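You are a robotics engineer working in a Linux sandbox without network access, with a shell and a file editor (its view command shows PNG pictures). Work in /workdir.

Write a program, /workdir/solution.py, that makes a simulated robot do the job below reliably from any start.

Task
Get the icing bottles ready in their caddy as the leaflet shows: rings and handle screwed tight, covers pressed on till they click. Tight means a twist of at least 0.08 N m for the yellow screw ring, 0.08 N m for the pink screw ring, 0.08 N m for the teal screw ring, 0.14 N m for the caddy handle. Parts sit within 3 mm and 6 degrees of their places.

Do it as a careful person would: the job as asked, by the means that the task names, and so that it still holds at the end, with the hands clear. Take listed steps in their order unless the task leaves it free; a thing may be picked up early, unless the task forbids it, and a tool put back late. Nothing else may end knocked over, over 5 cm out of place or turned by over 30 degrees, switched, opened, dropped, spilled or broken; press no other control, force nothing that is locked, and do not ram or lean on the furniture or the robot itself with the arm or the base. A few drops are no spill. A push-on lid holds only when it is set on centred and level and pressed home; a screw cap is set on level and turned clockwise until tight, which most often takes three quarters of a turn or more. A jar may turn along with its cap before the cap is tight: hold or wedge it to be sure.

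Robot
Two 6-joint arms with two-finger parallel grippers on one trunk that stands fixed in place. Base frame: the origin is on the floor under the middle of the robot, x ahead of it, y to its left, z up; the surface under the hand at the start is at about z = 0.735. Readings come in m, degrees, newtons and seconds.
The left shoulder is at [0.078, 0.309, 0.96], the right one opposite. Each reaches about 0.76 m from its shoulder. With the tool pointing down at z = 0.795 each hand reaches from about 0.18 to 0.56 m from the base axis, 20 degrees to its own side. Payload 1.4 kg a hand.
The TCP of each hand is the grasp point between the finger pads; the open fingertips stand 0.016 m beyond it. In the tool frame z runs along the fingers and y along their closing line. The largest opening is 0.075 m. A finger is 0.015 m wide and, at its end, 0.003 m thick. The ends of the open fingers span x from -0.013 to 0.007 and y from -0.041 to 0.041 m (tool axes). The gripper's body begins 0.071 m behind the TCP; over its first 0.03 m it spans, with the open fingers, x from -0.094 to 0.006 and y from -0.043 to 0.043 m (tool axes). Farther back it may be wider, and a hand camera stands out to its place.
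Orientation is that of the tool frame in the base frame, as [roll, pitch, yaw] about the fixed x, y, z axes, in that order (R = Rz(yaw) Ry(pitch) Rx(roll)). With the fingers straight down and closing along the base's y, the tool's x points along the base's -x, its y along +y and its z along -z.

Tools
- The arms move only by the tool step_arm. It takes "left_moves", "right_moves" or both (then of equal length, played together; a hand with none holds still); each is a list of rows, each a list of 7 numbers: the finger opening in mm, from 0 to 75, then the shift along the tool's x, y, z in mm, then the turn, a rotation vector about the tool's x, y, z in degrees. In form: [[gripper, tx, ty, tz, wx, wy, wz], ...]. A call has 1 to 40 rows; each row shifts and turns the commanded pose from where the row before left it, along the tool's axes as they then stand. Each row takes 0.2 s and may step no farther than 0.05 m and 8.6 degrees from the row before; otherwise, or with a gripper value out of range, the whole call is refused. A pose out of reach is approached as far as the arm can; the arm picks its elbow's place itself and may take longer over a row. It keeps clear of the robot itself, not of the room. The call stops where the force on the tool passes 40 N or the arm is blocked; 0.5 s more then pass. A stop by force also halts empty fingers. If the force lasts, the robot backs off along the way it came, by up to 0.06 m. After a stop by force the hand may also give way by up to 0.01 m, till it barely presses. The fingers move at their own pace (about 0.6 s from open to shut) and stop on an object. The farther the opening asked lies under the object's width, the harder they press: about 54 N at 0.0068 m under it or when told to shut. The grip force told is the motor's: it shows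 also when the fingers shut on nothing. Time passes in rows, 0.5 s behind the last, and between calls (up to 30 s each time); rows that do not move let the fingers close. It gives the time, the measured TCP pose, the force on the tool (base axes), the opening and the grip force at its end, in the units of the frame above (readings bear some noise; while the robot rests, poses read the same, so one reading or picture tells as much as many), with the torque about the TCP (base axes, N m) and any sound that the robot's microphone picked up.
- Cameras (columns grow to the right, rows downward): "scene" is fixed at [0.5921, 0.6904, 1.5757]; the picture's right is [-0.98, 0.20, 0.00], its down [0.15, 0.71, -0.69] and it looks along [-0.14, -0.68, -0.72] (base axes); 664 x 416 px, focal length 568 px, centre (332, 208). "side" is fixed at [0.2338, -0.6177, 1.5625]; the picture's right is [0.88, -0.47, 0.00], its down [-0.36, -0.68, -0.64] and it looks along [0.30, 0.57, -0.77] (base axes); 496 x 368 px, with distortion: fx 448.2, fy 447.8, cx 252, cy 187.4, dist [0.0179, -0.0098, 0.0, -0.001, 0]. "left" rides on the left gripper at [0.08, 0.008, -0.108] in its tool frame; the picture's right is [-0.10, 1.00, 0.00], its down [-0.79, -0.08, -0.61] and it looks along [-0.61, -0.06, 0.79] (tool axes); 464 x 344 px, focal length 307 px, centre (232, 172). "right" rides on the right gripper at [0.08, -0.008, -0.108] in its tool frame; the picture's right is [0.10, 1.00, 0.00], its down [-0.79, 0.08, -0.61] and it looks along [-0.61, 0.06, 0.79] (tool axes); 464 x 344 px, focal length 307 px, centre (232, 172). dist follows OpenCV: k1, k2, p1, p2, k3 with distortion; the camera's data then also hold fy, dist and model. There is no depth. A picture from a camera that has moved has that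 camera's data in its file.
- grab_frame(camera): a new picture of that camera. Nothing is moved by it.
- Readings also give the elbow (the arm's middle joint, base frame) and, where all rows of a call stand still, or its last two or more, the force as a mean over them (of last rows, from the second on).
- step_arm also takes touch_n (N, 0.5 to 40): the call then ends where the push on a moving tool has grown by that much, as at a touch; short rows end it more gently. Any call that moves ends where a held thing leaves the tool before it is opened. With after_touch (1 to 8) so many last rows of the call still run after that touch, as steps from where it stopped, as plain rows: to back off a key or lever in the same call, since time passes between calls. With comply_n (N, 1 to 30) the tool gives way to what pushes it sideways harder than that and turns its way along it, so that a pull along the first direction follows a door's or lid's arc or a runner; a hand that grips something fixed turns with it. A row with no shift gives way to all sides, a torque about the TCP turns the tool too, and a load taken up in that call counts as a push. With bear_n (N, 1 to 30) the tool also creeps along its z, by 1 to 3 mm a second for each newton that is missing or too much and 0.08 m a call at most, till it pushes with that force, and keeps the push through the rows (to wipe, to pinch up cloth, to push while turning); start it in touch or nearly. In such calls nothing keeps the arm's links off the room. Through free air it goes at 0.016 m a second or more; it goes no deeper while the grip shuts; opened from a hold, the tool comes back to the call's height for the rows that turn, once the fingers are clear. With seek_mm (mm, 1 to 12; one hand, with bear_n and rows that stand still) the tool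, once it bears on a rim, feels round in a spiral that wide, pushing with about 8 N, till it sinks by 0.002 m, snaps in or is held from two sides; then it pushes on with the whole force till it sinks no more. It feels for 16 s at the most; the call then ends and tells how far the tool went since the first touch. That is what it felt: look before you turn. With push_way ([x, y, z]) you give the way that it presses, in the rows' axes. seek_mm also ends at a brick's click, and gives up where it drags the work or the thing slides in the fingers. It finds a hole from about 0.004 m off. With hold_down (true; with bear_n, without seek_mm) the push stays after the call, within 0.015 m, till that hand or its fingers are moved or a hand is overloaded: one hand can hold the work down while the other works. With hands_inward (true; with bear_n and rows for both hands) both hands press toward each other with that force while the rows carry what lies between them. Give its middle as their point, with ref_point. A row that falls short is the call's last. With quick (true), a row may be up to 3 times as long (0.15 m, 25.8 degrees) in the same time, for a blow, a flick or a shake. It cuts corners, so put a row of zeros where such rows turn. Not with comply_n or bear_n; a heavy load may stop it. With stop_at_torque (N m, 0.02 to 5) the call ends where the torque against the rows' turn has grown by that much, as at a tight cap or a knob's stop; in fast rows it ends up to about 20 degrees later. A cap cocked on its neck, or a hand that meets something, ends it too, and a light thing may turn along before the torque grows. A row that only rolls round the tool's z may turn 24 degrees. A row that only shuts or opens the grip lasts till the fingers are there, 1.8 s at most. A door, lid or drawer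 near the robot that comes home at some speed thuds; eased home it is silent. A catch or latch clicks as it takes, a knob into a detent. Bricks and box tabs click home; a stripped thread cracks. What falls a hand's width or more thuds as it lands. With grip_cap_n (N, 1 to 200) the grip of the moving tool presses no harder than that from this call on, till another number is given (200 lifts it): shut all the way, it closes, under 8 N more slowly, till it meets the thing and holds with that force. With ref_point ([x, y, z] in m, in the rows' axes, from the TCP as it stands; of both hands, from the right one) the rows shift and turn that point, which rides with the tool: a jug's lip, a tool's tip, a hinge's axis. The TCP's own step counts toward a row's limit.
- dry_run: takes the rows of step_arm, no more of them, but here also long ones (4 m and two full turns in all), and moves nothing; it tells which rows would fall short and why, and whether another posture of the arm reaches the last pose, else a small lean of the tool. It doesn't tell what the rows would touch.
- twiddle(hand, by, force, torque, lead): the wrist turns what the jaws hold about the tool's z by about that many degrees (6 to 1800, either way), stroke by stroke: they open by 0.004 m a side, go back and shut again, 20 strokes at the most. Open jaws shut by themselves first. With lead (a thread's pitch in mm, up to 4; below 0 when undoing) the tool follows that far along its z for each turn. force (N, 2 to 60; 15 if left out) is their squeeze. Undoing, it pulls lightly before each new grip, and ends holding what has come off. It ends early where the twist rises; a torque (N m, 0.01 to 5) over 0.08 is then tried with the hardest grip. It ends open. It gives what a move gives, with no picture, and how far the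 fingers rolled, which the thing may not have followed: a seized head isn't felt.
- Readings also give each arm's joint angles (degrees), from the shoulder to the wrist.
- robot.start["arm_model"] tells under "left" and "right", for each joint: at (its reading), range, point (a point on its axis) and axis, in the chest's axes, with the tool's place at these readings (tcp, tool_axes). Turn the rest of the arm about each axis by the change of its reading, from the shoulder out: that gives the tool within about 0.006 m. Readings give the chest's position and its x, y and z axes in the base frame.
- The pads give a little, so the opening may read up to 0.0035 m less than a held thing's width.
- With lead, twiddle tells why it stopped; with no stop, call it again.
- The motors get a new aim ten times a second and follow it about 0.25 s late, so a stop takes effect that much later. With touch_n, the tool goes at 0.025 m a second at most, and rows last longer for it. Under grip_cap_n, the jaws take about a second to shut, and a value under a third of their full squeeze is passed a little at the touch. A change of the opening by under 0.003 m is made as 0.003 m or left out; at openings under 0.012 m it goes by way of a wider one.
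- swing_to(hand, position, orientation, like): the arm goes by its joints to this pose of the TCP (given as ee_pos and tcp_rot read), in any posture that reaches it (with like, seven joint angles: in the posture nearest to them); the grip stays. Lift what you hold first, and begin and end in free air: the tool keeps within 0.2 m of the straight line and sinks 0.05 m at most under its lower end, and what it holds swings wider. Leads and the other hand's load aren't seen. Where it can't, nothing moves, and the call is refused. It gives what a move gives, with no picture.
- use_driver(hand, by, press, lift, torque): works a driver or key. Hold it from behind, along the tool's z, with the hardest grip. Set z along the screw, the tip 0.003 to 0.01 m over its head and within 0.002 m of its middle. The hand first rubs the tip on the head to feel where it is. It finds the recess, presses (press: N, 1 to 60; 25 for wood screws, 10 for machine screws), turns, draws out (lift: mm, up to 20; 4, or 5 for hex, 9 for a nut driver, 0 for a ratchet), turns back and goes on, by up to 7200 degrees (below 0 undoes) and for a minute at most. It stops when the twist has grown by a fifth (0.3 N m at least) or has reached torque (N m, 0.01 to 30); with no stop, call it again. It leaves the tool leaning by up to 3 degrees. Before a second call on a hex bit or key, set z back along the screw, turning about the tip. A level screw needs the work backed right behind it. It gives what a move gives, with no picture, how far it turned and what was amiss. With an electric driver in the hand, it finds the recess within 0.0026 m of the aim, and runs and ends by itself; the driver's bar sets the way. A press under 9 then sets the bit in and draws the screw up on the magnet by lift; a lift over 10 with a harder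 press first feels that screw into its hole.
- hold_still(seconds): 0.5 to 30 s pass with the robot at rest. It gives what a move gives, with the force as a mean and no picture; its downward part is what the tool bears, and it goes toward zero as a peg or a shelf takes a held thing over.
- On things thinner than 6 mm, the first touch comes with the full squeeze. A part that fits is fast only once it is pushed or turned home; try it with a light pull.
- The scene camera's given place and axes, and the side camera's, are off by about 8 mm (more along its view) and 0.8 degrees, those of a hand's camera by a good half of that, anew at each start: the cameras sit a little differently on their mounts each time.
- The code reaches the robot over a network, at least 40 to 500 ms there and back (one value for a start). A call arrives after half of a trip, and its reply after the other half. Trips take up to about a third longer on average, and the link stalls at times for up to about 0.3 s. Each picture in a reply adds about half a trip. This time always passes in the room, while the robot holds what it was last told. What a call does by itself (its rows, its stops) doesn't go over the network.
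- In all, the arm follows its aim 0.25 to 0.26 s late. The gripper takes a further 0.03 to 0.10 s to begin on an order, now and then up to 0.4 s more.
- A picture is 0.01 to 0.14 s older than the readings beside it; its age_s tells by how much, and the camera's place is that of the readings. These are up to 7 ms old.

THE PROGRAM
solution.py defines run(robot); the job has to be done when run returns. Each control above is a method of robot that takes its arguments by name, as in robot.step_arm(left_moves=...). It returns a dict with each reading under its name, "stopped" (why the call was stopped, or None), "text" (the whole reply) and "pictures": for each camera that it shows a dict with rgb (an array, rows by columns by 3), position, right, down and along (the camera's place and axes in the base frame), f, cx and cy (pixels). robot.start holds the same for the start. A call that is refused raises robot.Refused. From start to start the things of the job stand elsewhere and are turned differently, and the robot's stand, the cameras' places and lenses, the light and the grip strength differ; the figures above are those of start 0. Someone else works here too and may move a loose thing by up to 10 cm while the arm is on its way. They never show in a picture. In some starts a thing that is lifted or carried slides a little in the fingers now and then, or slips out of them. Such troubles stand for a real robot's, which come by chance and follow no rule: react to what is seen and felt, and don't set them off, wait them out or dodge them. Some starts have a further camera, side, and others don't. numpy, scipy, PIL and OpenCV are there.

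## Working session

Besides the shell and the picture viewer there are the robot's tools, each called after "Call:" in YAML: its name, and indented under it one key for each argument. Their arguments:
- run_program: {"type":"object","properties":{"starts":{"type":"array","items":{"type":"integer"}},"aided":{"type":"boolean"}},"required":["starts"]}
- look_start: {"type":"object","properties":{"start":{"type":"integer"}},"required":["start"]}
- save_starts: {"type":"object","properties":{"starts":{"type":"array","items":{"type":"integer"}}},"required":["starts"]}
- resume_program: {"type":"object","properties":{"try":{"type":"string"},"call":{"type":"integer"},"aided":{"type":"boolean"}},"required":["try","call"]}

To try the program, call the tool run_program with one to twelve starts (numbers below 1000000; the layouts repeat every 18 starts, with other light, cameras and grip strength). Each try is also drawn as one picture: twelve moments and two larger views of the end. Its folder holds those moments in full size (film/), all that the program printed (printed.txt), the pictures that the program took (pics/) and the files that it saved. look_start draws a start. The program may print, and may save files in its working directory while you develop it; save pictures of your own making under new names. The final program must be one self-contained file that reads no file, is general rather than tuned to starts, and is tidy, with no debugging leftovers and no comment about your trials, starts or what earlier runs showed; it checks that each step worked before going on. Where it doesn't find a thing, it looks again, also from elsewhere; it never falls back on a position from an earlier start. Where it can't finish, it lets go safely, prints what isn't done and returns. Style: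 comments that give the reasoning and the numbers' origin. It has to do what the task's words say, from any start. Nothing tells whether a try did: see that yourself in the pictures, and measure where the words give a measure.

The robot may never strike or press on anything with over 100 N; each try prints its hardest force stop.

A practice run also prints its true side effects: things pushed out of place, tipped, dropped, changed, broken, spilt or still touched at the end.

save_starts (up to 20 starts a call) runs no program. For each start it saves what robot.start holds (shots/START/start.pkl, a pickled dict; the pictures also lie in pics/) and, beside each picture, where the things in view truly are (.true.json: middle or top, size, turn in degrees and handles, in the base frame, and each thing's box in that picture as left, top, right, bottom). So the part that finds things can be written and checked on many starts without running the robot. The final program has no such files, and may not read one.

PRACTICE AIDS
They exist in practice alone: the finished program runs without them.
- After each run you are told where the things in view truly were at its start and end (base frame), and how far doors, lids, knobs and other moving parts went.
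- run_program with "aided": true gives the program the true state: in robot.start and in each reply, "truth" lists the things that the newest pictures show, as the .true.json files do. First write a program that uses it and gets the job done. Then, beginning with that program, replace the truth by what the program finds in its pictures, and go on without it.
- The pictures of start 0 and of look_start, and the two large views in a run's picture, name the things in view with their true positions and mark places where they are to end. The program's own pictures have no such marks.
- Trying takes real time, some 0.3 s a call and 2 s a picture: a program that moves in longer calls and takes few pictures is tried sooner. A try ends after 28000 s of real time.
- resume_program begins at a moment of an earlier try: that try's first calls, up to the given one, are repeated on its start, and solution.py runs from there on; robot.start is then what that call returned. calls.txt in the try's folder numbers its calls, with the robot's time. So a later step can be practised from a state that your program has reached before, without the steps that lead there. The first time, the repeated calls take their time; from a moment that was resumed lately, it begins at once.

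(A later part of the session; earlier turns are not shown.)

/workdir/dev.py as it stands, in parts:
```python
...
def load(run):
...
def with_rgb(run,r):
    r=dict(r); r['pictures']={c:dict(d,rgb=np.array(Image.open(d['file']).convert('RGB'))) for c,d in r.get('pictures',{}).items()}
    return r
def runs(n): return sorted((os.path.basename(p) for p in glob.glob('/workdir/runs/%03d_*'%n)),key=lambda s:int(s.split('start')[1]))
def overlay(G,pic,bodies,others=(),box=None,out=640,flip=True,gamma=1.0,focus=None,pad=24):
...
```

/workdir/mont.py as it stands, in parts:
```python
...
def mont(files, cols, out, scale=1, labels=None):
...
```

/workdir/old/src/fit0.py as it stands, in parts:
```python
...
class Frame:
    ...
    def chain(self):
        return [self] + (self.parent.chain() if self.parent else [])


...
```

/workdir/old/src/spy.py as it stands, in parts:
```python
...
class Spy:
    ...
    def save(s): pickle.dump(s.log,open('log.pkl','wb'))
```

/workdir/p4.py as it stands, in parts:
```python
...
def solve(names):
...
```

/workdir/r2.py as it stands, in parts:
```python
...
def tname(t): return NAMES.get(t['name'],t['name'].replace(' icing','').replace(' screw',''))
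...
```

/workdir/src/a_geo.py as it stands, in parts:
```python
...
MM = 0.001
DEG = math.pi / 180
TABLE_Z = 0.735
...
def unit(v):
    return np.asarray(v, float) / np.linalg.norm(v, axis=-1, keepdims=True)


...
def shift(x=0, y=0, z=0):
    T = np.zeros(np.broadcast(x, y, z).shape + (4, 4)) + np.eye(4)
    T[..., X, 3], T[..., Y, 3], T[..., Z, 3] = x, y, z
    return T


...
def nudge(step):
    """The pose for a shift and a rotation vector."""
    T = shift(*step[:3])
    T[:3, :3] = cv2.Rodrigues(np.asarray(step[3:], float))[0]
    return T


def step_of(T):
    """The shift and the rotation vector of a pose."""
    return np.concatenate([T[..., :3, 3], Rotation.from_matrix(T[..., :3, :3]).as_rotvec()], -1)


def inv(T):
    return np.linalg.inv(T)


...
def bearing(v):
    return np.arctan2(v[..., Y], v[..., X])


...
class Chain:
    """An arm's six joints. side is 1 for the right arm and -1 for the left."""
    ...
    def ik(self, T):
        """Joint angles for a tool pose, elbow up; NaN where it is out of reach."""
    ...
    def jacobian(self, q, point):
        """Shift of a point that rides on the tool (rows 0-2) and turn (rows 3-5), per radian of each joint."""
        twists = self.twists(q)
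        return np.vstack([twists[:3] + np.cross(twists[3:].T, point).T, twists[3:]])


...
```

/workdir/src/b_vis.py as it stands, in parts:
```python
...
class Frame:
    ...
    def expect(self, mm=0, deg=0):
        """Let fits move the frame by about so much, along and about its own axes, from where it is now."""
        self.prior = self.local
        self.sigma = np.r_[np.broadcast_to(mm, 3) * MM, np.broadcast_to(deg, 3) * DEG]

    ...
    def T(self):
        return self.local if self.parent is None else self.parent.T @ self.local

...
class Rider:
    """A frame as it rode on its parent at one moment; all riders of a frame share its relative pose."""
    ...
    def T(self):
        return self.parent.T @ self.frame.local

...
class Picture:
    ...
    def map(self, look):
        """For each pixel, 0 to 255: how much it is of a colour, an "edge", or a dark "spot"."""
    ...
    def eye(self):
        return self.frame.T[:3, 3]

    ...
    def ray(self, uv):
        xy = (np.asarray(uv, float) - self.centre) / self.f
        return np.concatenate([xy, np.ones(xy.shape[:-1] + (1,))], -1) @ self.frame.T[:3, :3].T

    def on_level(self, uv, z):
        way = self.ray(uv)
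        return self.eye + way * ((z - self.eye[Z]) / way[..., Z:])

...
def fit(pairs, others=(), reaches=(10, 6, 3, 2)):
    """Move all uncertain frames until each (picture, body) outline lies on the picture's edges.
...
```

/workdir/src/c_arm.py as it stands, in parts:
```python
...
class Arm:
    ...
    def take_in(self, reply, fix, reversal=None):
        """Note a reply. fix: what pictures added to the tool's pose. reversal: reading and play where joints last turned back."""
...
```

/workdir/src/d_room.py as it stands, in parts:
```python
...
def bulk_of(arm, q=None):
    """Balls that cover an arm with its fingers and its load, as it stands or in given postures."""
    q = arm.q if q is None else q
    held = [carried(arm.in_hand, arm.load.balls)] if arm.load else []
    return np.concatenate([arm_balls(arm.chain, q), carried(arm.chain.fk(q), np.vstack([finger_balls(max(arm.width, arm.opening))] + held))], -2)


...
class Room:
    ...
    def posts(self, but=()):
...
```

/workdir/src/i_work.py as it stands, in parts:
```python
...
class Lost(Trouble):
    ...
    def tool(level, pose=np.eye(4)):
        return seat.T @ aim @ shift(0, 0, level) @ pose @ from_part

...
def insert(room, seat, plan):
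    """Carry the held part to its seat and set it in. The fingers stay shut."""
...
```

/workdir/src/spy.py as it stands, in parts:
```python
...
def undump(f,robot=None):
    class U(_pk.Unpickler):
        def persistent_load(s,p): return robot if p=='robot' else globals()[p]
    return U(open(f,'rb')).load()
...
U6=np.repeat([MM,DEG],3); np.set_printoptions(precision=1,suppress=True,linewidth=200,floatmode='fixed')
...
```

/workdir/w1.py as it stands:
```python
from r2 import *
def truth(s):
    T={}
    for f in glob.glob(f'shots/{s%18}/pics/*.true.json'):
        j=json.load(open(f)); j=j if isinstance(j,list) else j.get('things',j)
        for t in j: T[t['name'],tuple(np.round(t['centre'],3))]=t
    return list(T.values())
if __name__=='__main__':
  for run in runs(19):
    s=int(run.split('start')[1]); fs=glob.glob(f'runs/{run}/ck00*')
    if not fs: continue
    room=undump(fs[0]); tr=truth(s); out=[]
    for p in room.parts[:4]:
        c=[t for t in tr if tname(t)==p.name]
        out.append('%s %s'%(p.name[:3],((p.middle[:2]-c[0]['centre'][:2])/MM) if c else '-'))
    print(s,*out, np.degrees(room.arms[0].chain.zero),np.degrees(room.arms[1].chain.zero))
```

```bash
cd /workdir && cat > w2.py <<'E'
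from w1 import *
run=sys.argv[1]; ns=[int(x) for x in sys.argv[3:]]; name=sys.argv[2]
L=[x for x in load(run) if x[0]!='note']
room=undump(glob.glob(f'runs/{run}/ck00*')[0]); part=next(p for p in room.parts if p.name==name); print(part.middle/MM, bearing(part.T[:3,0])/DEG)
print([ (t['centre'],t['yaw']) for t in truth(int(run.split('start')[1])) if tname(t)==name])
ims=[]
for n in ns:
    r=with_rgb(run,L[n][2]); hand=list(r['pictures'])[0]; arm=room.arms[hand=='right']
    k=n
    while 'time_s' not in L[k][2] or hand+'_ee_pos' not in L[k][2]: k-=1
    arm.take_in(L[k][2],np.eye(4)); print(n,arm.T[:3,3]/MM,arm.q/DEG,arm.force)
    pic=Picture(r['pictures'][hand],Rider(arm.camera,arm.tool),[arm.tool],arm.gain)
    ims.append(overlay(G,pic,room.parts+[arm.tool],room.parts,out=600))
mont(ims,3,'tmp/m.png')
E
python3 w2.py 019_start108 'pink bottle' 135 140 146 149 154 161
```

```text
[641.9  82.1 785.9] 36.961707836912474
[([0.642, 0.082, 0.786], 37.0)]
135 [641.1  81.3 872.7] [ 18.5  68.6  27.2  49.7  71.4 -27.9] [-4.1  1.3 -0.4]
140 [552.7 158.8 956.4] [17.0 45.7 47.0 63.8 88.7 -6.7] [ 1.7 -0.8  0.6]
146 [448.9  99.0 949.8] [14.1 33.7 76.4 68.3 66.6 89.3] [ 1.1 -0.5  1.0]
149 [499.7 -78.3 950.2] [ 26.3  45.4  49.4  67.3  81.6 -25.6] [-0.8 -0.8  0.3]
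154 [631.8  83.7 846.7] [ 18.6  69.9  29.5  49.7  71.1 -28.7] [-1.7  0.1 -1.4]
161 [643.1  86.8 875.2] [ 17.0  63.6  37.8  42.4  67.0 -31.5] [-0.2 -1.2  0.0]
```

View /workdir/tmp/m.png

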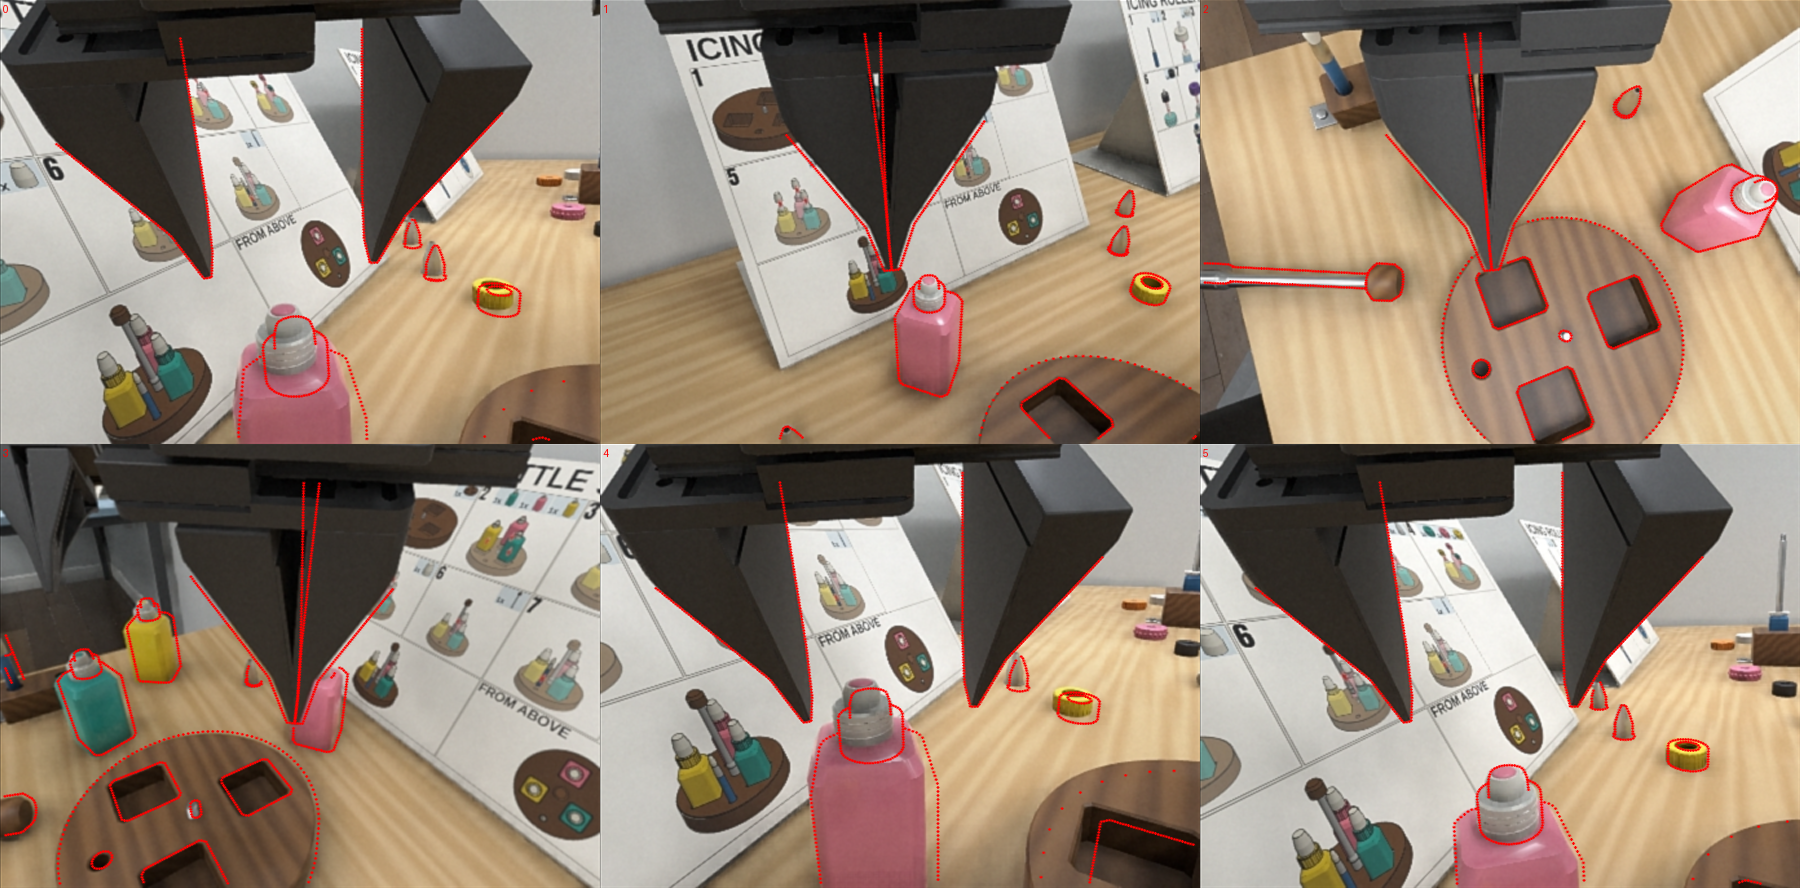

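```bash
cd /workdir && cat > w3.py <<'E'
from w1 import *
run=sys.argv[1]; hand=sys.argv[2]
L=[x for x in load(run) if x[0]!='note']
ch=Chain(1 if hand=='right' else -1)
for n in range(int(sys.argv[3]),int(sys.argv[4])):
    name,k,r=L[n]
    if hand+'_ee_pos' not in r: print(n,name); continue
    T=shift(*r[hand+'_ee_pos']); T[:3,:3]=Rotation.from_euler('xyz',r[hand+'_tcp_rot'],degrees=True).as_matrix()
    print(n,name,[ (a,len(b)) for a,b in k.items() if 'moves' in a],r['time_s'],np.array(r[hand+'_ee_pos'])/MM,r[hand+'_joint angles'],ch.ik(T)/DEG,r[hand+'_contact_force'],r[hand+'_wrist_torque'],(r['stopped'] or '')[:60],'OOR' if 'out of reach' in r['text'] else '',r.get('heard') or '')
E
python3 w3.py 019_start108 left 131 137;  python3 w3.py 019_start108 left 150 166
```

```text
131 grab_frame
132 step_arm [('left_moves', 27)] 251.6 [640.1  73.1 884.5] [18.3, 67.5, 0.0, 27.4, 49.0, 71.6, -28.0] [ 18.3  67.4  27.6  48.9  71.6 -27.9] [-4.1, 0.6, 0.2] [-0.03, -0.02, 0.02]   
133 hold_still [] 252.7 [640.2  72.8 885.5] [18.3, 67.5, 0.0, 27.2, 49.1, 71.6, -28.0] [ 18.4  67.6  27.0  49.3  71.7 -28.0] [-3.8, 1.9, -0.6] [0.02, -0.01, 0.01]   
134 hold_still [] 253.7 [640.1  72.8 885.5] [18.3, 67.5, 0.0, 27.2, 49.1, 71.6, -28.0] [ 18.3  67.7  26.8  49.4  71.6 -28.0] [-4.1, 1.3, -0.4] [-0.01, -0.04, 0.05]   
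135 grab_frame
136 step_arm [('left_moves', 7)] 255.9 [631.3  79.5 908.4] [18.0, 64.3, 0.0, 28.0, 52.3, 71.6, -28.0] [ 18.1  64.3  27.9  52.4  71.7 -27.9] [3.3, -0.8, 0.7] [-0.01, 0.0, 0.04]   
150 step_arm [('left_moves', 25)] 286.9 [635.0  76.9 902.3] [18.3, 66.2, 0.0, 25.6, 52.6, 71.9, -28.7] [ 18.3  66.4  25.1  52.9  71.8 -28.7] [1.9, -0.4, 0.8] [0.02, -0.01, 0.03]   
151 step_arm [('left_moves', 7)] 289.0 [633.6  74.4 863.1] [18.3, 69.7, 0.0, 26.8, 50.5, 71.1, -28.9] [ 18.3  69.6  26.9  50.4  71.1 -28.9] [3.7, -1.2, 0.7] [-0.02, 0.04, 0.01]   
152 hold_still [] 290.1 [631.1  75.1 858.1] [18.4, 69.1, 0.0, 28.8, 49.7, 71.2, -28.9] [ 18.4  69.4  28.2  50.0  71.2 -28.9] [-1.2, -0.8, -0.9] [0.04, -0.03, -0.04]   
153 hold_still [] 291.1 [631.1  75.0 858.4] [18.4, 69.1, 0.0, 28.7, 49.7, 71.2, -28.9] [ 18.4  69.0  29.1  49.5  71.2 -28.8] [-1.7, 0.1, -1.4] [-0.02, 0.0, 0.02]   
154 grab_frame
155 step_arm [('left_moves', 7)] 293.7 [621.5  86.0 833.9] [17.3, 70.4, 0.0, 30.5, 51.0, 69.0, -32.6] [ 17.3  70.4  30.5  51.1  69.0 -32.6] [-3.8, 1.3, 1.5] [0.05, -0.03, 0.04] stopped in row 7 (left hand): the arm was blocked (hand on s  
156 swing_to [] 294.5 [617.2  86.6 819.2] [17.3, 72.7, 0.0, 28.7, 52.5, 69.0, -32.6] [ 17.4  72.6  28.8  52.4  69.0 -32.6] [4.7, -0.9, 0.0] [0.01, 0.02, -0.01]   
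157 step_arm [('left_moves', 10)] 297.3 [605.7  92.9 888.2] [17.1, 65.5, 0.0, 27.3, 60.3, 69.0, -32.8] [ 17.1  65.5  27.3  60.2  69.0 -32.7] [2.2, 0.0, 0.0] [-0.01, 0.05, -0.01]   
158 step_arm [('left_moves', 8)] 299.5 [638.9  78.3 902.7] [16.9, 64.1, 0.0, 30.8, 48.3, 66.8, -31.5] [ 16.9  64.3  30.5  48.4  66.8 -31.6] [1.2, -0.9, 0.8] [-0.02, 0.06, -0.03]   
159 step_arm [('left_moves', 7)] 301.4 [642.2  78.5 888.2] [16.8, 62.7, 0.0, 37.2, 42.3, 67.1, -31.5] [ 16.8  62.7  37.3  42.2  67.1 -31.5] [-1.9, -0.2, -1.0] [-0.01, 0.01, -0.02]   
160 hold_still [] 302.5 [642.2  78.6 888.2] [16.8, 62.7, 0.0, 37.2, 42.3, 67.1, -31.5] [ 16.8  62.7  37.3  42.2  67.1 -31.5] [-0.2, -1.2, 0.0] [-0.02, 0.0, -0.02]   
161 grab_frame
162 step_arm [('left_moves', 7)] 304.6 [637.9  73.8 866.2] [17.7, 61.7, 0.0, 43.8, 36.7, 69.0, -28.9] [ 17.7  61.8  43.6  36.8  68.9 -29.0] [1.5, 0.3, -1.0] [0.04, 0.01, -0.03]   
163 grab_frame
164 step_arm [('left_moves', 9)] 307.1 [640.8  70.2 814.8] [18.1, 64.1, 0.0, 51.6, 25.2, 70.1, -26.3] [ 18.1  64.1  51.5  25.2  70.1 -26.3] [0.6, 0.0, -0.7] [-0.01, 0.01, -0.02]   
165 grab_frame
```

```bash
cd /workdir && cat > w4.py <<'E'
from w1 import *
def cmds(run,hand):
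    L=[x for x in load(run) if x[0]!='note']
    ch=Chain(1 if hand=='right' else -1); C=None
    for n,(name,k,r) in enumerate(L):
        if name=='refused': continue
        rows=[]
        if name=='swing_to' and k['hand']==hand:
            C=shift(*k['position']); C[:3,:3]=Rotation.from_euler('xyz',k['orientation'],degrees=True).as_matrix()
        elif name=='step_arm' and hand+'_moves' in k and C is not None:
            for row in k[hand+'_moves']: C=C@nudge(np.array(row[1:])*U6); rows.append(C)
        yield n,name,k,r,C,rows,ch
        if r.get('stopped') or 'out of reach' in r.get('text',''): C=None
if __name__=='__main__':
  run=sys.argv[1]; hand=sys.argv[2]
  for n,name,k,r,C,rows,ch in cmds(run,hand):
    if int(sys.argv[3])<=n<int(sys.argv[4]) and hand+'_ee_pos' in r and C is not None:
        q=np.delete(r[hand+'_joint angles'],2)
        print(n,name,'cmd',ch.ik(C)/DEG,'read-cmd',q-ch.ik(C)/DEG,(r[hand+'_ee_pos']-C[:3,3])/MM)
        if rows: print('      elbow rows',ch.ik(np.array(rows))[:,2]/DEG)
        if r['stopped']: print(r['text'][:700])
E
python3 w4.py 019_start108 left 128 166
```

```text
128 step_arm cmd [-29.9   2.5  91.6  85.0  90.4  -1.3] read-cmd [ 0.2  0.5 -0.1 -0.3 -0.2  0.6] [ 2.8 -0.4 -1.5]
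129 step_arm cmd [-29.9   2.5  91.6  85.0  90.4  -1.3] read-cmd [ 0.2  0.5 -0.1 -0.3 -0.2  0.5] [ 2.8 -0.4 -1.4]
130 hold_still cmd [-29.9   2.5  91.6  85.0  90.4  -1.3] read-cmd [ 0.1  0.5 -0.1 -0.3 -0.2  0.5] [ 2.8 -0.4 -1.4]
132 step_arm cmd [ 18.6  68.5  25.7  50.3  71.3 -28.5] read-cmd [-0.3 -1.0  1.7 -1.3  0.3  0.5] [2.0 3.1 2.1]
      elbow rows [88.7 85.3 80.3 75.5 70.7 66.5 62.6 59.1 55.8 52.8 49.9 47.2 44.6 42.2 39.8 37.5 35.2 33.0 30.9 28.9 26.8 25.7 25.2 25.1 25.0 25.7 25.7]
133 hold_still cmd [ 18.6  68.5  25.7  50.3  71.3 -28.5] read-cmd [-0.3 -1.0  1.5 -1.2  0.3  0.5] [2.1 2.8 3.1]
134 hold_still cmd [ 18.6  68.5  25.7  50.3  71.3 -28.5] read-cmd [-0.3 -1.0  1.5 -1.2  0.3  0.5] [2.0 2.8 3.1]
136 step_arm cmd [ 17.8  64.3  26.9  52.3  71.6 -28.3] read-cmd [ 0.2  0.0  1.1 -0.0  0.0  0.3] [-3.7 -1.2 -6.4]
      elbow rows [24.5 24.4 27.2 27.5 27.6 26.9 26.9]
137 step_arm cmd [16.6 44.0 48.2 63.6 89.2 -6.3] read-cmd [ 0.2  0.8 -1.5 -0.2 -0.4 -0.5] [ 4.7 -3.8  0.8]
      elbow rows [29.0 31.7 35.7 40.1 44.5 47.2 48.2 48.7 49.0 48.2 48.2]
138 hold_still cmd [16.6 44.0 48.2 63.6 89.2 -6.3] read-cmd [ 0.2  0.8 -1.4 -0.2 -0.4 -0.5] [ 4.6 -3.8  0.7]
139 step_arm cmd [16.6 44.0 48.2 63.6 89.2 -6.3] read-cmd [ 0.2  0.8 -1.4 -0.1 -0.4 -0.5] [ 4.5 -3.7  0.6]
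      elbow rows [48.2 48.2 48.2]
141 step_arm cmd [16.6 44.0 48.2 63.6 89.2 -6.3] read-cmd [ 0.2  0.8 -1.3 -0.1 -0.4 -0.5] [ 4.0 -3.5  0.2]
142 step_arm cmd [ 30.7  28.1  73.6  61.2 108.3  55.0] read-cmd [-0.2  0.9 -0.0  0.1 -0.4 -0.8] [ 0.2  1.4 -6.5]
      elbow rows [48.8 51.4 55.2 59.1 62.9 66.9 70.8 72.9 73.8 74.2 74.4 73.6 73.6]
144 step_arm cmd [13.7 33.2 76.2 68.4 66.4 89.9] read-cmd [ 0.2 -0.2 -0.3 -0.1  0.3 -0.6] [ 0.5 -1.1  2.4]
      elbow rows [74.7 74.9 75.2 75.4 75.6 75.9 76.1 76.3 76.6 76.8 76.9 77.0 77.0 77.0 76.2 76.2]
145 hold_still cmd [13.7 33.2 76.2 68.4 66.4 89.9] read-cmd [ 0.2 -0.2 -0.3 -0.1  0.3 -0.6] [ 0.4 -1.0  2.3]
147 step_arm cmd [13.7 33.2 76.2 68.4 66.4 89.9] read-cmd [ 0.2 -0.2 -0.2 -0.1  0.3 -0.6] [ 0.3 -0.8  2.0]
148 hold_still cmd [13.7 33.2 76.2 68.4 66.4 89.9] read-cmd [ 0.2 -0.2 -0.2 -0.1  0.3 -0.6] [ 0.3 -0.7  2.0]
150 step_arm cmd [ 18.5  66.4  25.2  53.2  71.8 -29.3] read-cmd [-0.2 -0.2  0.4 -0.6  0.1  0.6] [1.8 1.7 0.5]
      elbow rows [73.8 72.1 69.4 66.8 64.1 61.5 58.8 56.1 53.5 50.9 48.2 45.5 42.8 40.1 37.5 34.8 32.2 29.5 26.8 25.3 24.7 24.5 24.2 25.2 25.2]
151 step_arm cmd [ 18.5  68.7  25.9  50.8  70.9 -28.6] read-cmd [-0.2  1.0  0.9 -0.3  0.2 -0.3] [ -1.7   3.6 -14.9]
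      elbow rows [23.1 23.1 26.3 26.4 26.7 25.9 25.9]
152 hold_still cmd [ 18.5  68.7  25.9  50.8  70.9 -28.6] read-cmd [-0.1  0.4  2.9 -1.1  0.3 -0.3] [ -4.2   4.3 -19.9]
153 hold_still cmd [ 18.5  68.7  25.9  50.8  70.9 -28.6] read-cmd [-0.1  0.4  2.8 -1.1  0.3 -0.3] [ -4.2   4.2 -19.6]
155 step_arm cmd [ 17.3  72.6  20.8  53.5  69.2 -32.6] read-cmd [-0.0 -2.2  9.7 -2.5 -0.2 -0.0] [-18.5   5.7 -31.3]
      elbow rows [25.5 22.7 21.2 20.2 19.9 20.8 20.8]
time_s: 293.7
left_ee_pos: [0.6215, 0.086, 0.8339]
left_tcp_rot: [-179.1, 34.5, 125.1]
left_contact_force: [-3.8, 1.3, 1.5]
left_wrist_torque: [0.05, -0.03, 0.04]
left_width: 0.058
left_grip_force: 0.0
left_joint angles: [17.3, 70.4, 0.0, 30.5, 51.0, 69.0, -32.6]
left_elbow: [0.3171, 0.2201, 1.048]
right_ee_pos: [0.503, -0.0759, 0.9526]
right_tcp_rot: [-178.9, 21.2, -126.7]
right_contact_force: [-0.4, 0.4, -0.3]
right_wrist_torque: [0.01, -0.01, -0.01]
right_width: 0.0
right_grip_force: 40.6
right_joint angles: [26.2, 44.6, 0.0, 48.9, 67.1, 81.5, -25.5]
right_elbow: [0.244, -0.209, 1.1482]
left joints allow a turn about the tool's z of: [80.0, -10.0]
chest position: [-0.0001, 0.0001, 0.9601]
156 swing_to cmd [ 17.3  70.4  30.5  51.1  69.0 -32.6] read-cmd [ 0.0  2.3 -1.8  1.4 -0.0 -0.0] [ -4.3   0.6 -14.7]
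157 step_arm cmd [ 17.0  64.7  25.4  60.8  69.0 -33.0] read-cmd [ 0.1  0.8  1.9 -0.5  0.0  0.2] [ -4.9   0.4 -18.8]
      elbow rows [27.5 25.6 24.5 27.2 24.8 24.8 24.8 24.7 25.4 25.4]
158 step_arm cmd [ 16.6  63.3  30.6  47.8  66.6 -31.1] read-cmd [ 0.3  0.8  0.2  0.5  0.2 -0.4] [ -2.8  -0.7 -10.3]
      elbow rows [25.5 29.2 30.5 31.0 31.3 31.4 30.6 30.6]
159 step_arm cmd [ 16.7  62.2  37.4  42.2  67.5 -31.1] read-cmd [ 0.1  0.5 -0.2  0.1 -0.4 -0.4] [-1.2 -2.6 -4.6]
      elbow rows [33.3 36.2 37.5 37.9 38.2 37.4 37.4]
160 hold_still cmd [ 16.7  62.2  37.4  42.2  67.5 -31.1] read-cmd [ 0.1  0.5 -0.2  0.1 -0.4 -0.4] [-1.2 -2.5 -4.6]
162 step_arm cmd [ 17.9  61.1  43.4  36.2  69.2 -28.3] read-cmd [-0.2  0.6  0.4  0.5 -0.2 -0.6] [ -3.1   3.5 -10.7]
      elbow rows [40.2 42.4 43.5 43.9 44.1 43.4 43.4]
164 step_arm cmd [ 18.3  64.3  52.0  24.9  70.4 -26.2] read-cmd [-0.2 -0.2 -0.4  0.3 -0.3 -0.1] [1.7 0.7 4.3]
      elbow rows [46.1 48.1 49.7 51.3 52.0 52.3 52.5 52.0 52.0]
```

```bash
cd /workdir && python3 - <<'E'
from w1 import *
for t in truth(0): print(t['name'],t['centre'],t.get('size'),t['yaw'],t.get('tilt'),t.get('foot_top_z'))
run='019_start108'
L=[x for x in load(run) if x[0]!='note']
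room=undump(glob.glob(f'runs/{run}/ck00*')[0])
def pic_at(n):
    r=with_rgb(run,L[n][2]); hand=list(r['pictures'])[0]; arm=room.arms[hand=='right']
    k=n
    while 'time_s' not in L[k][2] or hand+'_ee_pos' not in L[k][2]: k-=1
    arm.take_in(L[k][2],np.eye(4))
    return Picture(r['pictures'][hand],Rider(arm.camera,arm.tool),[arm.tool],arm.gain),arm
pic,arm=pic_at(140)
f=lambda u,v:np.array([463-u*464/600,343-v*464/600])
a,b=pic.on_level(f(180,368),TABLE_Z),pic.on_level(f(487,228),TABLE_Z); print(a/MM,b/MM)
d=unit(b-a); w=pic.ray(f(63,35)); t=((a-pic.eye)@d)/(w@d); print((pic.eye+t*w)/MM)
print(np.array(room.posts()[4:6]))
for n in (135,154,161):
    pic,arm=pic_at(n); B=bulk_of(arm); k=np.argsort(-(B[:,0]+B[:,3]))[:3]; print(n,B[k]/MM)
E
```

```text
bottle caddy [0.49, 0.035, 0.756] [0.188, 0.191, 0.042] -90.0 0 [0.735, 0.777]
yellow icing bottle [0.538, 0.289, 0.786] [0.044, 0.044, 0.102] -37.0 0 [0.735, 0.837]
piping nozzle [0.662, -0.21, 0.752] [0.022, 0.021, 0.034] 56.0 0 [0.735, 0.769]
pink icing bottle [0.642, 0.082, 0.786] [0.044, 0.044, 0.102] 37.0 0 [0.735, 0.837]
piping nozzle [0.633, 0.207, 0.752] [0.022, 0.021, 0.034] 69.0 0 [0.735, 0.769]
teal icing bottle [0.454, 0.198, 0.786] [0.044, 0.044, 0.102] 18.0 0 [0.735, 0.837]
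piping nozzle [0.712, -0.297, 0.752] [0.022, 0.021, 0.034] 48.0 0 [0.735, 0.769]
nozzle brush [0.391, 0.295, 0.796] [0.012, 0.012, 0.112] -90.0 0 [0.74, 0.852]
yellow screw ring [0.597, -0.165, 0.743] [0.033, 0.033, 0.016] -16.0 0 [0.735, 0.751]
nozzle cover [0.351, -0.11, 0.746] [0.025, 0.024, 0.031] 19.0 97 [0.733, 0.76]
pink screw ring [0.394, -0.316, 0.743] [0.033, 0.033, 0.016] -30.0 0 [0.735, 0.751]
nozzle cover [0.421, -0.244, 0.746] [0.025, 0.024, 0.031] 32.0 97 [0.733, 0.76]
teal screw ring [0.433, -0.163, 0.743] [0.033, 0.033, 0.016] -159.0 0 [0.735, 0.751]
nozzle cover [0.485, -0.286, 0.746] [0.025, 0.024, 0.031] 154.0 97 [0.733, 0.76]
caddy handle [0.307, 0.151, 0.746] [0.03, 0.03, 0.163] -128.0 87 [0.724, 0.768]
white guide ring [0.385, -0.42, 0.743] [0.05, 0.05, 0.016] -90.0 0 [0.735, 0.751]
[716.0 193.1 735.0] [ 715.2 -224.1  735.0]
[953.5 192.6 990.8]
[[ 1.0 -1.0  1.0  1.0  0.2  1.1]
 [ 0.2 -0.7  0.6 -0.7  0.2  0.9]]
135 [[685.9  84.3 980.0  12.0]
 [682.6  92.8 945.9  11.5]
 [669.5  89.5 982.0  23.0]]
154 [[682.4  84.0 951.5  12.0]
 [666.2  89.5 954.5  23.0]
 [677.5  93.3 917.8  11.5]]
161 [[683.8  92.5 984.1  12.0]
 [682.5  99.5 949.5  11.5]
 [667.7  98.8 985.1  23.0]]
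```

View /workdir/start0/pics/000_scene.png

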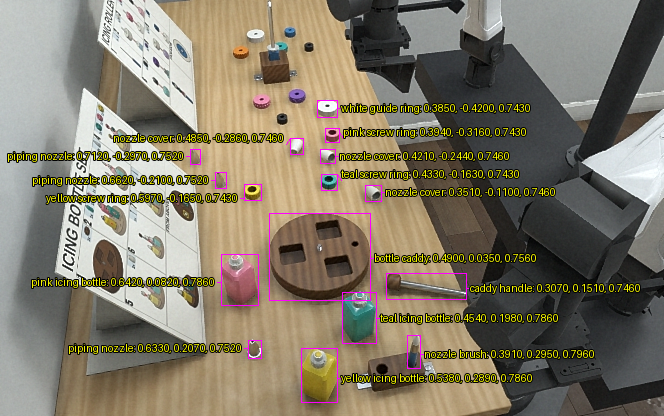

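```bash
cd /workdir && cat > w5.py <<'E'
from w4 import *
R=[]
for run in runs(18)+runs(19):
  for hand in('left','right'):
    for n,name,k,r,C,rows,ch in cmds(run,hand):
        if rows and C is not None and len(rows)>3:
            Q=ch.ik(np.array(rows))/DEG; q=np.delete(r[hand+'_joint angles'],2)
            if np.isnan(Q).any() or np.ptp(Q,axis=0).max()<.01: continue
            if Q[-1,2]<42: R.append((Q[-1,2],np.nanmin(Q[-6:,2]),*(q-Q[-1])[1:4],*((r[hand+'_ee_pos']-C[:3,3])/MM),bool(r['stopped']),int(run.split('start')[1]),n,Q[-3,1]-Q[-1,1],Q[-3,2]-Q[-1,2],Q[-1,1]))
R=np.array(R); np.save('tmp/elb.npy',R)
for lo,hi in zip([15,22,24,26,28,30,32,35,38],[22,24,26,28,30,32,35,38,42]):
    s=R[(R[:,0]>=lo)&(R[:,0]<hi)]
    if len(s): print(lo,hi,len(s),'elbow',np.percentile(s[:,3],[0,10,50,90,100]),'shoulder',np.percentile(s[:,2],[0,10,50,90,100]),'pitch',np.percentile(s[:,4],[0,50,100]),'z',np.percentile(s[:,7],[0,10,50,90,100]),int(s[:,8].sum()))
for x in R[(np.abs(R[:,3])>2.2)|(R[:,0]<25)]: print(x)
E
python3 w5.py; cat tmp/u10_0.txt | tail -5
```

```text
15 22 1 elbow [9.7 9.7 9.7 9.7 9.7] shoulder [-2.2 -2.2 -2.2 -2.2 -2.2] pitch [-2.5 -2.5 -2.5] z [-31.3 -31.3 -31.3 -31.3 -31.3] 1
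22 24 1 elbow [1.8 1.8 1.8 1.8 1.8] shoulder [1.6 1.6 1.6 1.6 1.6] pitch [0.4 0.4 0.4] z [-28.5 -28.5 -28.5 -28.5 -28.5] 0
24 26 86 elbow [-3.5 -1.4  0.4  2.1  3.7] shoulder [-1.2 -0.5  0.4  1.6  2.4] pitch [-2.6  0.0  1.8] z [-44.2 -19.6  -8.3   5.7  11.7] 0
26 28 90 elbow [-3.3 -1.3  0.3  1.7  3.1] shoulder [-1.2 -0.4  0.5  1.5  2.8] pitch [-5.7 -0.0  2.4] z [-29.7 -18.4  -8.1   5.9  11.9] 0
28 30 27 elbow [-2.5 -1.1 -0.1  1.3  1.9] shoulder [-1.9 -0.8  0.3  1.6  2.9] pitch [-1.7 -0.1  2.0] z [-28.7 -14.4   0.0   5.2   9.5] 0
30 32 59 elbow [-1.5 -1.2 -0.0  0.9  1.5] shoulder [-1.1 -0.6  0.1  0.6  2.1] pitch [-1.6 -0.1  1.5] z [-14.1  -6.8   0.9   5.3   6.8] 0
32 35 64 elbow [-1.8 -0.8  0.0  1.0  1.9] shoulder [-1.1 -0.7  0.0  0.9  1.6] pitch [-1.3 -0.1  1.3] z [-19.6 -12.2   0.3   6.2  11.4] 0
35 38 87 elbow [-3.0 -0.8  0.3  0.8  2.1] shoulder [-1.1 -0.7 -0.1  1.0  2.3] pitch [-1.3 -0.0  1.2] z [-31.6 -11.5   1.3   4.4  12.7] 0
38 42 216 elbow [-1.5 -0.6  0.2  1.0  2.3] shoulder [-1.7 -0.7 -0.0  1.3  2.2] pitch [-2.7  0.0  1.6] z [-32.1 -13.2   0.0   3.8  19.7] 0
[ 26.7  24.5   1.0  -2.9   1.5   0.6   2.1   4.7   0.0   1.0 221.0  -1.4   0.7  59.3]
[ 26.6  25.9   1.2  -2.5   1.1   2.2   0.1  -0.1   0.0   1.0 890.0   1.4  -0.6  59.1]
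[ 25.3  23.6   1.7   2.9   0.8  -5.5  -0.5 -44.2   0.0   4.0 220.0  -1.6   0.8  64.7]
[ 25.0  24.3   1.7  -1.4   0.7   1.0   0.4 -11.2   0.0   4.0 411.0  -1.5  -0.7  61.2]
[ 23.5  22.5   1.6   1.8   0.4  -5.0  -5.1 -28.5   0.0   5.0 364.0  -1.4  -1.0  63.7]
[ 25.0  24.1   0.1  -0.3  -0.1   0.3   1.2   0.9   0.0   5.0 568.0   1.6  -0.9  63.4]
[ 24.4  23.7   0.6   1.9   0.1  -3.4   4.4 -14.1   0.0   7.0 211.0   1.4  -0.7  57.4]
[ 25.1  24.4  -0.4   2.3  -1.6  -0.1  -0.1  -7.0   0.0   7.0 231.0  -1.5  -0.7  62.5]
[ 25.1  24.3  -0.4   3.7  -2.6  -1.2  -0.6 -13.6   0.0   8.0 167.0  -1.5  -0.8  65.6]
[ 24.8  24.0   0.2   2.8  -0.4  -1.3  -1.9 -19.2   0.0   8.0 205.0   1.3  -0.7  51.7]
[ 24.8  24.1   1.2   0.4   1.8  -7.7  -1.3 -16.1   0.0  10.0 234.0  -1.5  -0.7  55.2]
[ 24.9  24.0  -0.3  -1.0  -0.1   2.5   3.2   9.6   0.0  10.0 390.0   1.6  -0.9  66.6]
[ 24.9  24.1   0.5  -2.1   0.9   3.0   0.3   5.8   0.0  13.0 419.0   1.5  -0.8  65.3]
[ 24.8  24.1  -0.0   2.7  -0.8  -2.8   2.1 -15.1   0.0  13.0 432.0  -1.5  -0.7  61.4]
[ 25.5  24.9   0.3  -2.3   0.7   2.1   2.6  10.4   0.0  15.0 126.0   1.3  -0.6  56.2]
[ 24.9  23.8  -0.0   2.8   0.4  -3.6   3.0 -18.3   0.0  15.0 142.0  -1.3  -1.0  49.0]
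[ 24.9  24.1   1.1   0.6  -0.2  -1.4  -0.1 -15.4   0.0  15.0 590.0  -1.6  -0.6  65.0]
[ 25.6  24.7   2.0  -3.5   1.3   3.0  -1.6  -1.2   0.0  16.0 290.0  -1.3  -0.9  51.3]
[ 27.3  26.5   0.5  -3.3   1.0   3.9  -2.9  11.2   0.0  16.0 580.0   1.5  -0.8  59.9]
[ 35.3  34.6   1.1  -3.0   0.9   4.9  -1.6   4.9   0.0  16.0 836.0   1.3  -0.7  55.0]
[ 39.6  38.5   0.0   2.3   0.0  -7.8  -1.7 -10.9   0.0  16.0  73.0  -1.4   0.8  49.0]
[ 26.7  26.0   2.8  -2.5   0.8   2.0  -0.5 -15.1   0.0  16.0 339.0   1.5  -0.7  63.6]
[ 29.0  28.3   2.9  -2.5   0.1   2.8   1.8 -15.2   0.0  16.0 426.0   1.4  -0.7  66.1]
[ 25.1  24.4   0.5   2.7  -0.3  -5.1  -3.6 -21.0   0.0 100.0 446.0  -1.5  -0.8  62.7]
[ 25.7  24.1   0.6   2.6  -0.5  -3.3  -2.4 -23.5   0.0 102.0 148.0  -1.6   0.8  64.9]
[ 26.2  25.5  -0.1   2.7  -1.4  -1.9  -0.8 -12.4   0.0 103.0 375.0  -1.5  -0.8  59.8]
[ 24.8  24.0  -0.5   0.5  -0.6   1.5   3.1   2.4   0.0 105.0 124.0   1.4  -0.8  54.0]
[ 24.4  23.6   1.3  -0.5   1.6  -1.8   0.2 -14.7   0.0 105.0 138.0  -1.4  -0.8  52.4]
[ 24.8  24.3   1.8   1.1   0.3  -4.9   0.4 -26.0   0.0 105.0 795.0   1.4  -0.6  63.7]
[ 27.2  27.1  -0.7   3.1  -1.9   0.4  -1.8  -8.1   0.0 107.0 556.0  -1.3   0.6  58.6]
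[ 20.8  19.9  -2.2   9.7  -2.5 -18.5   5.7 -31.3   1.0 108.0 155.0   1.6  -0.8  72.6]
[ 24.7  23.9   0.5   0.5  -0.4  -0.7  -1.1  -8.1   0.0 110.0 169.0   1.5  -0.8  65.4]
[ 24.8  24.0   0.9   1.6  -0.2  -3.5   1.1 -17.0   0.0 110.0 301.0  -1.5  -0.8  60.6]
[ 24.7  24.0   1.9  -0.5   1.0  -1.0   3.9 -19.4   0.0 110.0 410.0   1.5  -0.7  64.3]
[ 25.2  24.2  -0.1   2.2  -1.4  -1.2  -0.3  -9.6   0.0 110.0 960.0  -1.5  -1.0  70.7]
[ 24.8  23.9   1.1  -0.6   0.6  -1.8  -1.0  -8.3   0.0 111.0 976.0  -1.4  -0.8  58.6]
```

```bash
cd /workdir && cat > w6.py <<'E'
from w1 import *
run=sys.argv[1]
L=[x for x in load(run) if x[0]!='note']
room=undump(glob.glob(f'runs/{run}/ck00*')[0])
for p in room.parts: p.parent.expect()
ims=[]
for n in map(int,sys.argv[2:]):
    r=with_rgb(run,L[n][2]); hand=list(r['pictures'])[0]; arm=room.arms[hand=='right']
    k=n
    while 'time_s' not in L[k][2] or hand+'_ee_pos' not in L[k][2]: k-=1
    arm.play*=0; arm.take_in(L[k][2],np.eye(4)); arm.tool.expect(6,0.6); T0=arm.T
    pic=Picture(r['pictures'][hand],Rider(arm.camera,arm.tool),[arm.tool],arm.gain)
    s=fit([(pic,p) for p in room.parts],room.parts,(20,16,12,8,5,3,2))
    d=np.r_[(arm.T-T0)[:3,3],step_of(arm.T@inv(T0))[3:]]
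    J=arm.chain.jacobian(arm.q,T0[:3,3])
    print(n,r['pictures'][hand].get('age_s'),d/U6,'joints',np.linalg.solve(J,d)/DEG,' '.join('%s%.2f'%(p.kind[0],x.mean()) for p,x in zip(room.parts,s) if len(x)))
    ims.append(overlay(G,pic,room.parts+[arm.tool],room.parts,out=600))
mont(ims,3,'tmp/m.png')
E
python3 w6.py 019_start108 135 154 161 163 165 140; python3 w6.py 019_start102 118 137 139 141
```

```text
135 0.05 [-10.2   4.4  -0.5   0.2  -0.1   0.5] joints [ -0.0 -10.8  21.5 -10.9   0.4   0.3] c0.75 b0.19 r0.62 n0.57 n0.53
154 0.052 [-9.0  3.8 -1.2  0.2  0.0  0.2] joints [-0.0 -7.6 15.4 -7.7  0.2  0.1] c0.63 b0.17 r0.59 n0.53
161 0.036 [-3.2 -0.6  1.3  0.1  0.1 -0.0] joints [ 0.2 -1.1  1.8 -0.5  0.1  0.1] c0.39 b0.24 r0.58 n0.53 n0.51
163 0.048 [-0.6  2.0  1.2  0.2  0.3  0.3] joints [-0.1 -0.1 -0.2  0.6  0.1  0.1] c0.71 b0.21 r0.56 n0.52 n0.40
165 0.04 [-0.0  3.4  3.6  0.2 -0.2  0.2] joints [-0.3 -0.9  0.9 -0.2  0.2 -0.2] c0.43 b0.23 r0.54 n0.52 n0.53
140 0.033 [-1.2 -1.8  0.6 -0.1  0.0 -0.1] joints [ 0.2 -0.2  0.3 -0.1 -0.1  0.1] c0.68 b0.20 r0.66 n0.51 n0.48 n0.49
118 0.103 [ 0.3  1.4  1.9  0.0 -0.1  0.2] joints [ 0.1  0.5 -1.3  0.7 -0.1 -0.1] b0.20 b0.44 b0.23
137 0.113 [ 0.4  2.4  2.8  0.1 -0.3  0.2] joints [ 0.2  0.1 -0.7  0.2  0.0 -0.0] b0.37 b0.46 b0.17
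139 0.114 [ 0.6  2.1  2.5  0.0 -0.3  0.2] joints [ 0.2  0.3 -1.1  0.5  0.0 -0.1] b0.25 b0.38 b0.19
141 0.103 [0.8 2.3 2.5 0.0 0.0 0.0] joints [ 0.2  0.5 -1.5  1.0  0.1  0.1] b0.15 b0.24 b0.22
```

```bash
cd /workdir && ls runs/019_start108/film; python3 w6.py 019_start108 135 154 161; python3 - <<'E'
import sys; sys.path.insert(0,'/workdir')
from w1 import *
L=[x for x in load('019_start108') if x[0]!='note']
for n in (132,134,151,153,155): print(n,L[n][2]['text'][-900:].split('chest position')[1][:900])
print(L[135][2]['pictures'])
E
```

```text
00_0s.png
01_50s.png
02_115s.png
03_200s.png
04_357s.png
05_549s.png
06_844s.png
07_1043s.png
08_1290s.png
09_1591s.png
10_2067s.png
11_2516s.png
135 0.05 [-10.2   4.4  -0.5   0.2  -0.1   0.5] joints [ -0.0 -10.8  21.5 -10.9   0.4   0.3] c0.75 b0.19 r0.62 n0.57 n0.53
154 0.052 [-9.0  3.8 -1.2  0.2  0.0  0.2] joints [-0.0 -7.6 15.4 -7.7  0.2  0.1] c0.63 b0.17 r0.59 n0.53
161 0.036 [-3.2 -0.6  1.3  0.1  0.1 -0.0] joints [ 0.2 -1.1  1.8 -0.5  0.1  0.1] c0.39 b0.24 r0.58 n0.53 n0.51
132 : [-0.0, 0.0001, 0.9601]
chest axes: [[1.0, 0.0, 0.0], [0.0, 1.0, 0.0], [0.0, 0.0, 1.0]]
134 : [-0.0, 0.0001, 0.9601]
chest axes: [[1.0, 0.0, 0.0], [0.0, 1.0, 0.0], [0.0, 0.0, 1.0]]
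151 : [-0.0, 0.0001, 0.9601]
chest axes: [[1.0, 0.0, 0.0], [0.0, 1.0, 0.0], [0.0, 0.0, 1.0]]
153 : [-0.0, 0.0001, 0.9601]
chest axes: [[1.0, 0.0, 0.0], [0.0, 1.0, 0.0], [0.0, 0.0, 1.0]]
155 : [-0.0001, 0.0001, 0.9601]
chest axes: [[1.0, 0.0, 0.0001], [0.0, 1.0, 0.0], [-0.0001, 0.0, 1.0]]
stops so far: 1
stopped in row 7 (left hand): the arm was blocked (hand on something outside); the commanded pose is now the measured one
{'left': {'position': array([0.6, 0.2, 0.9]), 'right': array([0.8, 0.6, 0.1]), 'down': array([ 0.0, -0.2,  1.0]), 'along': array([ 0.6, -0.8, -0.2]), 'f': 306.9, 'cx': 232.0, 'cy': 172.0, 'age_s': 0.05, 'file': '/workdir/runs/019_start108/pics/163_left.png'}}
```

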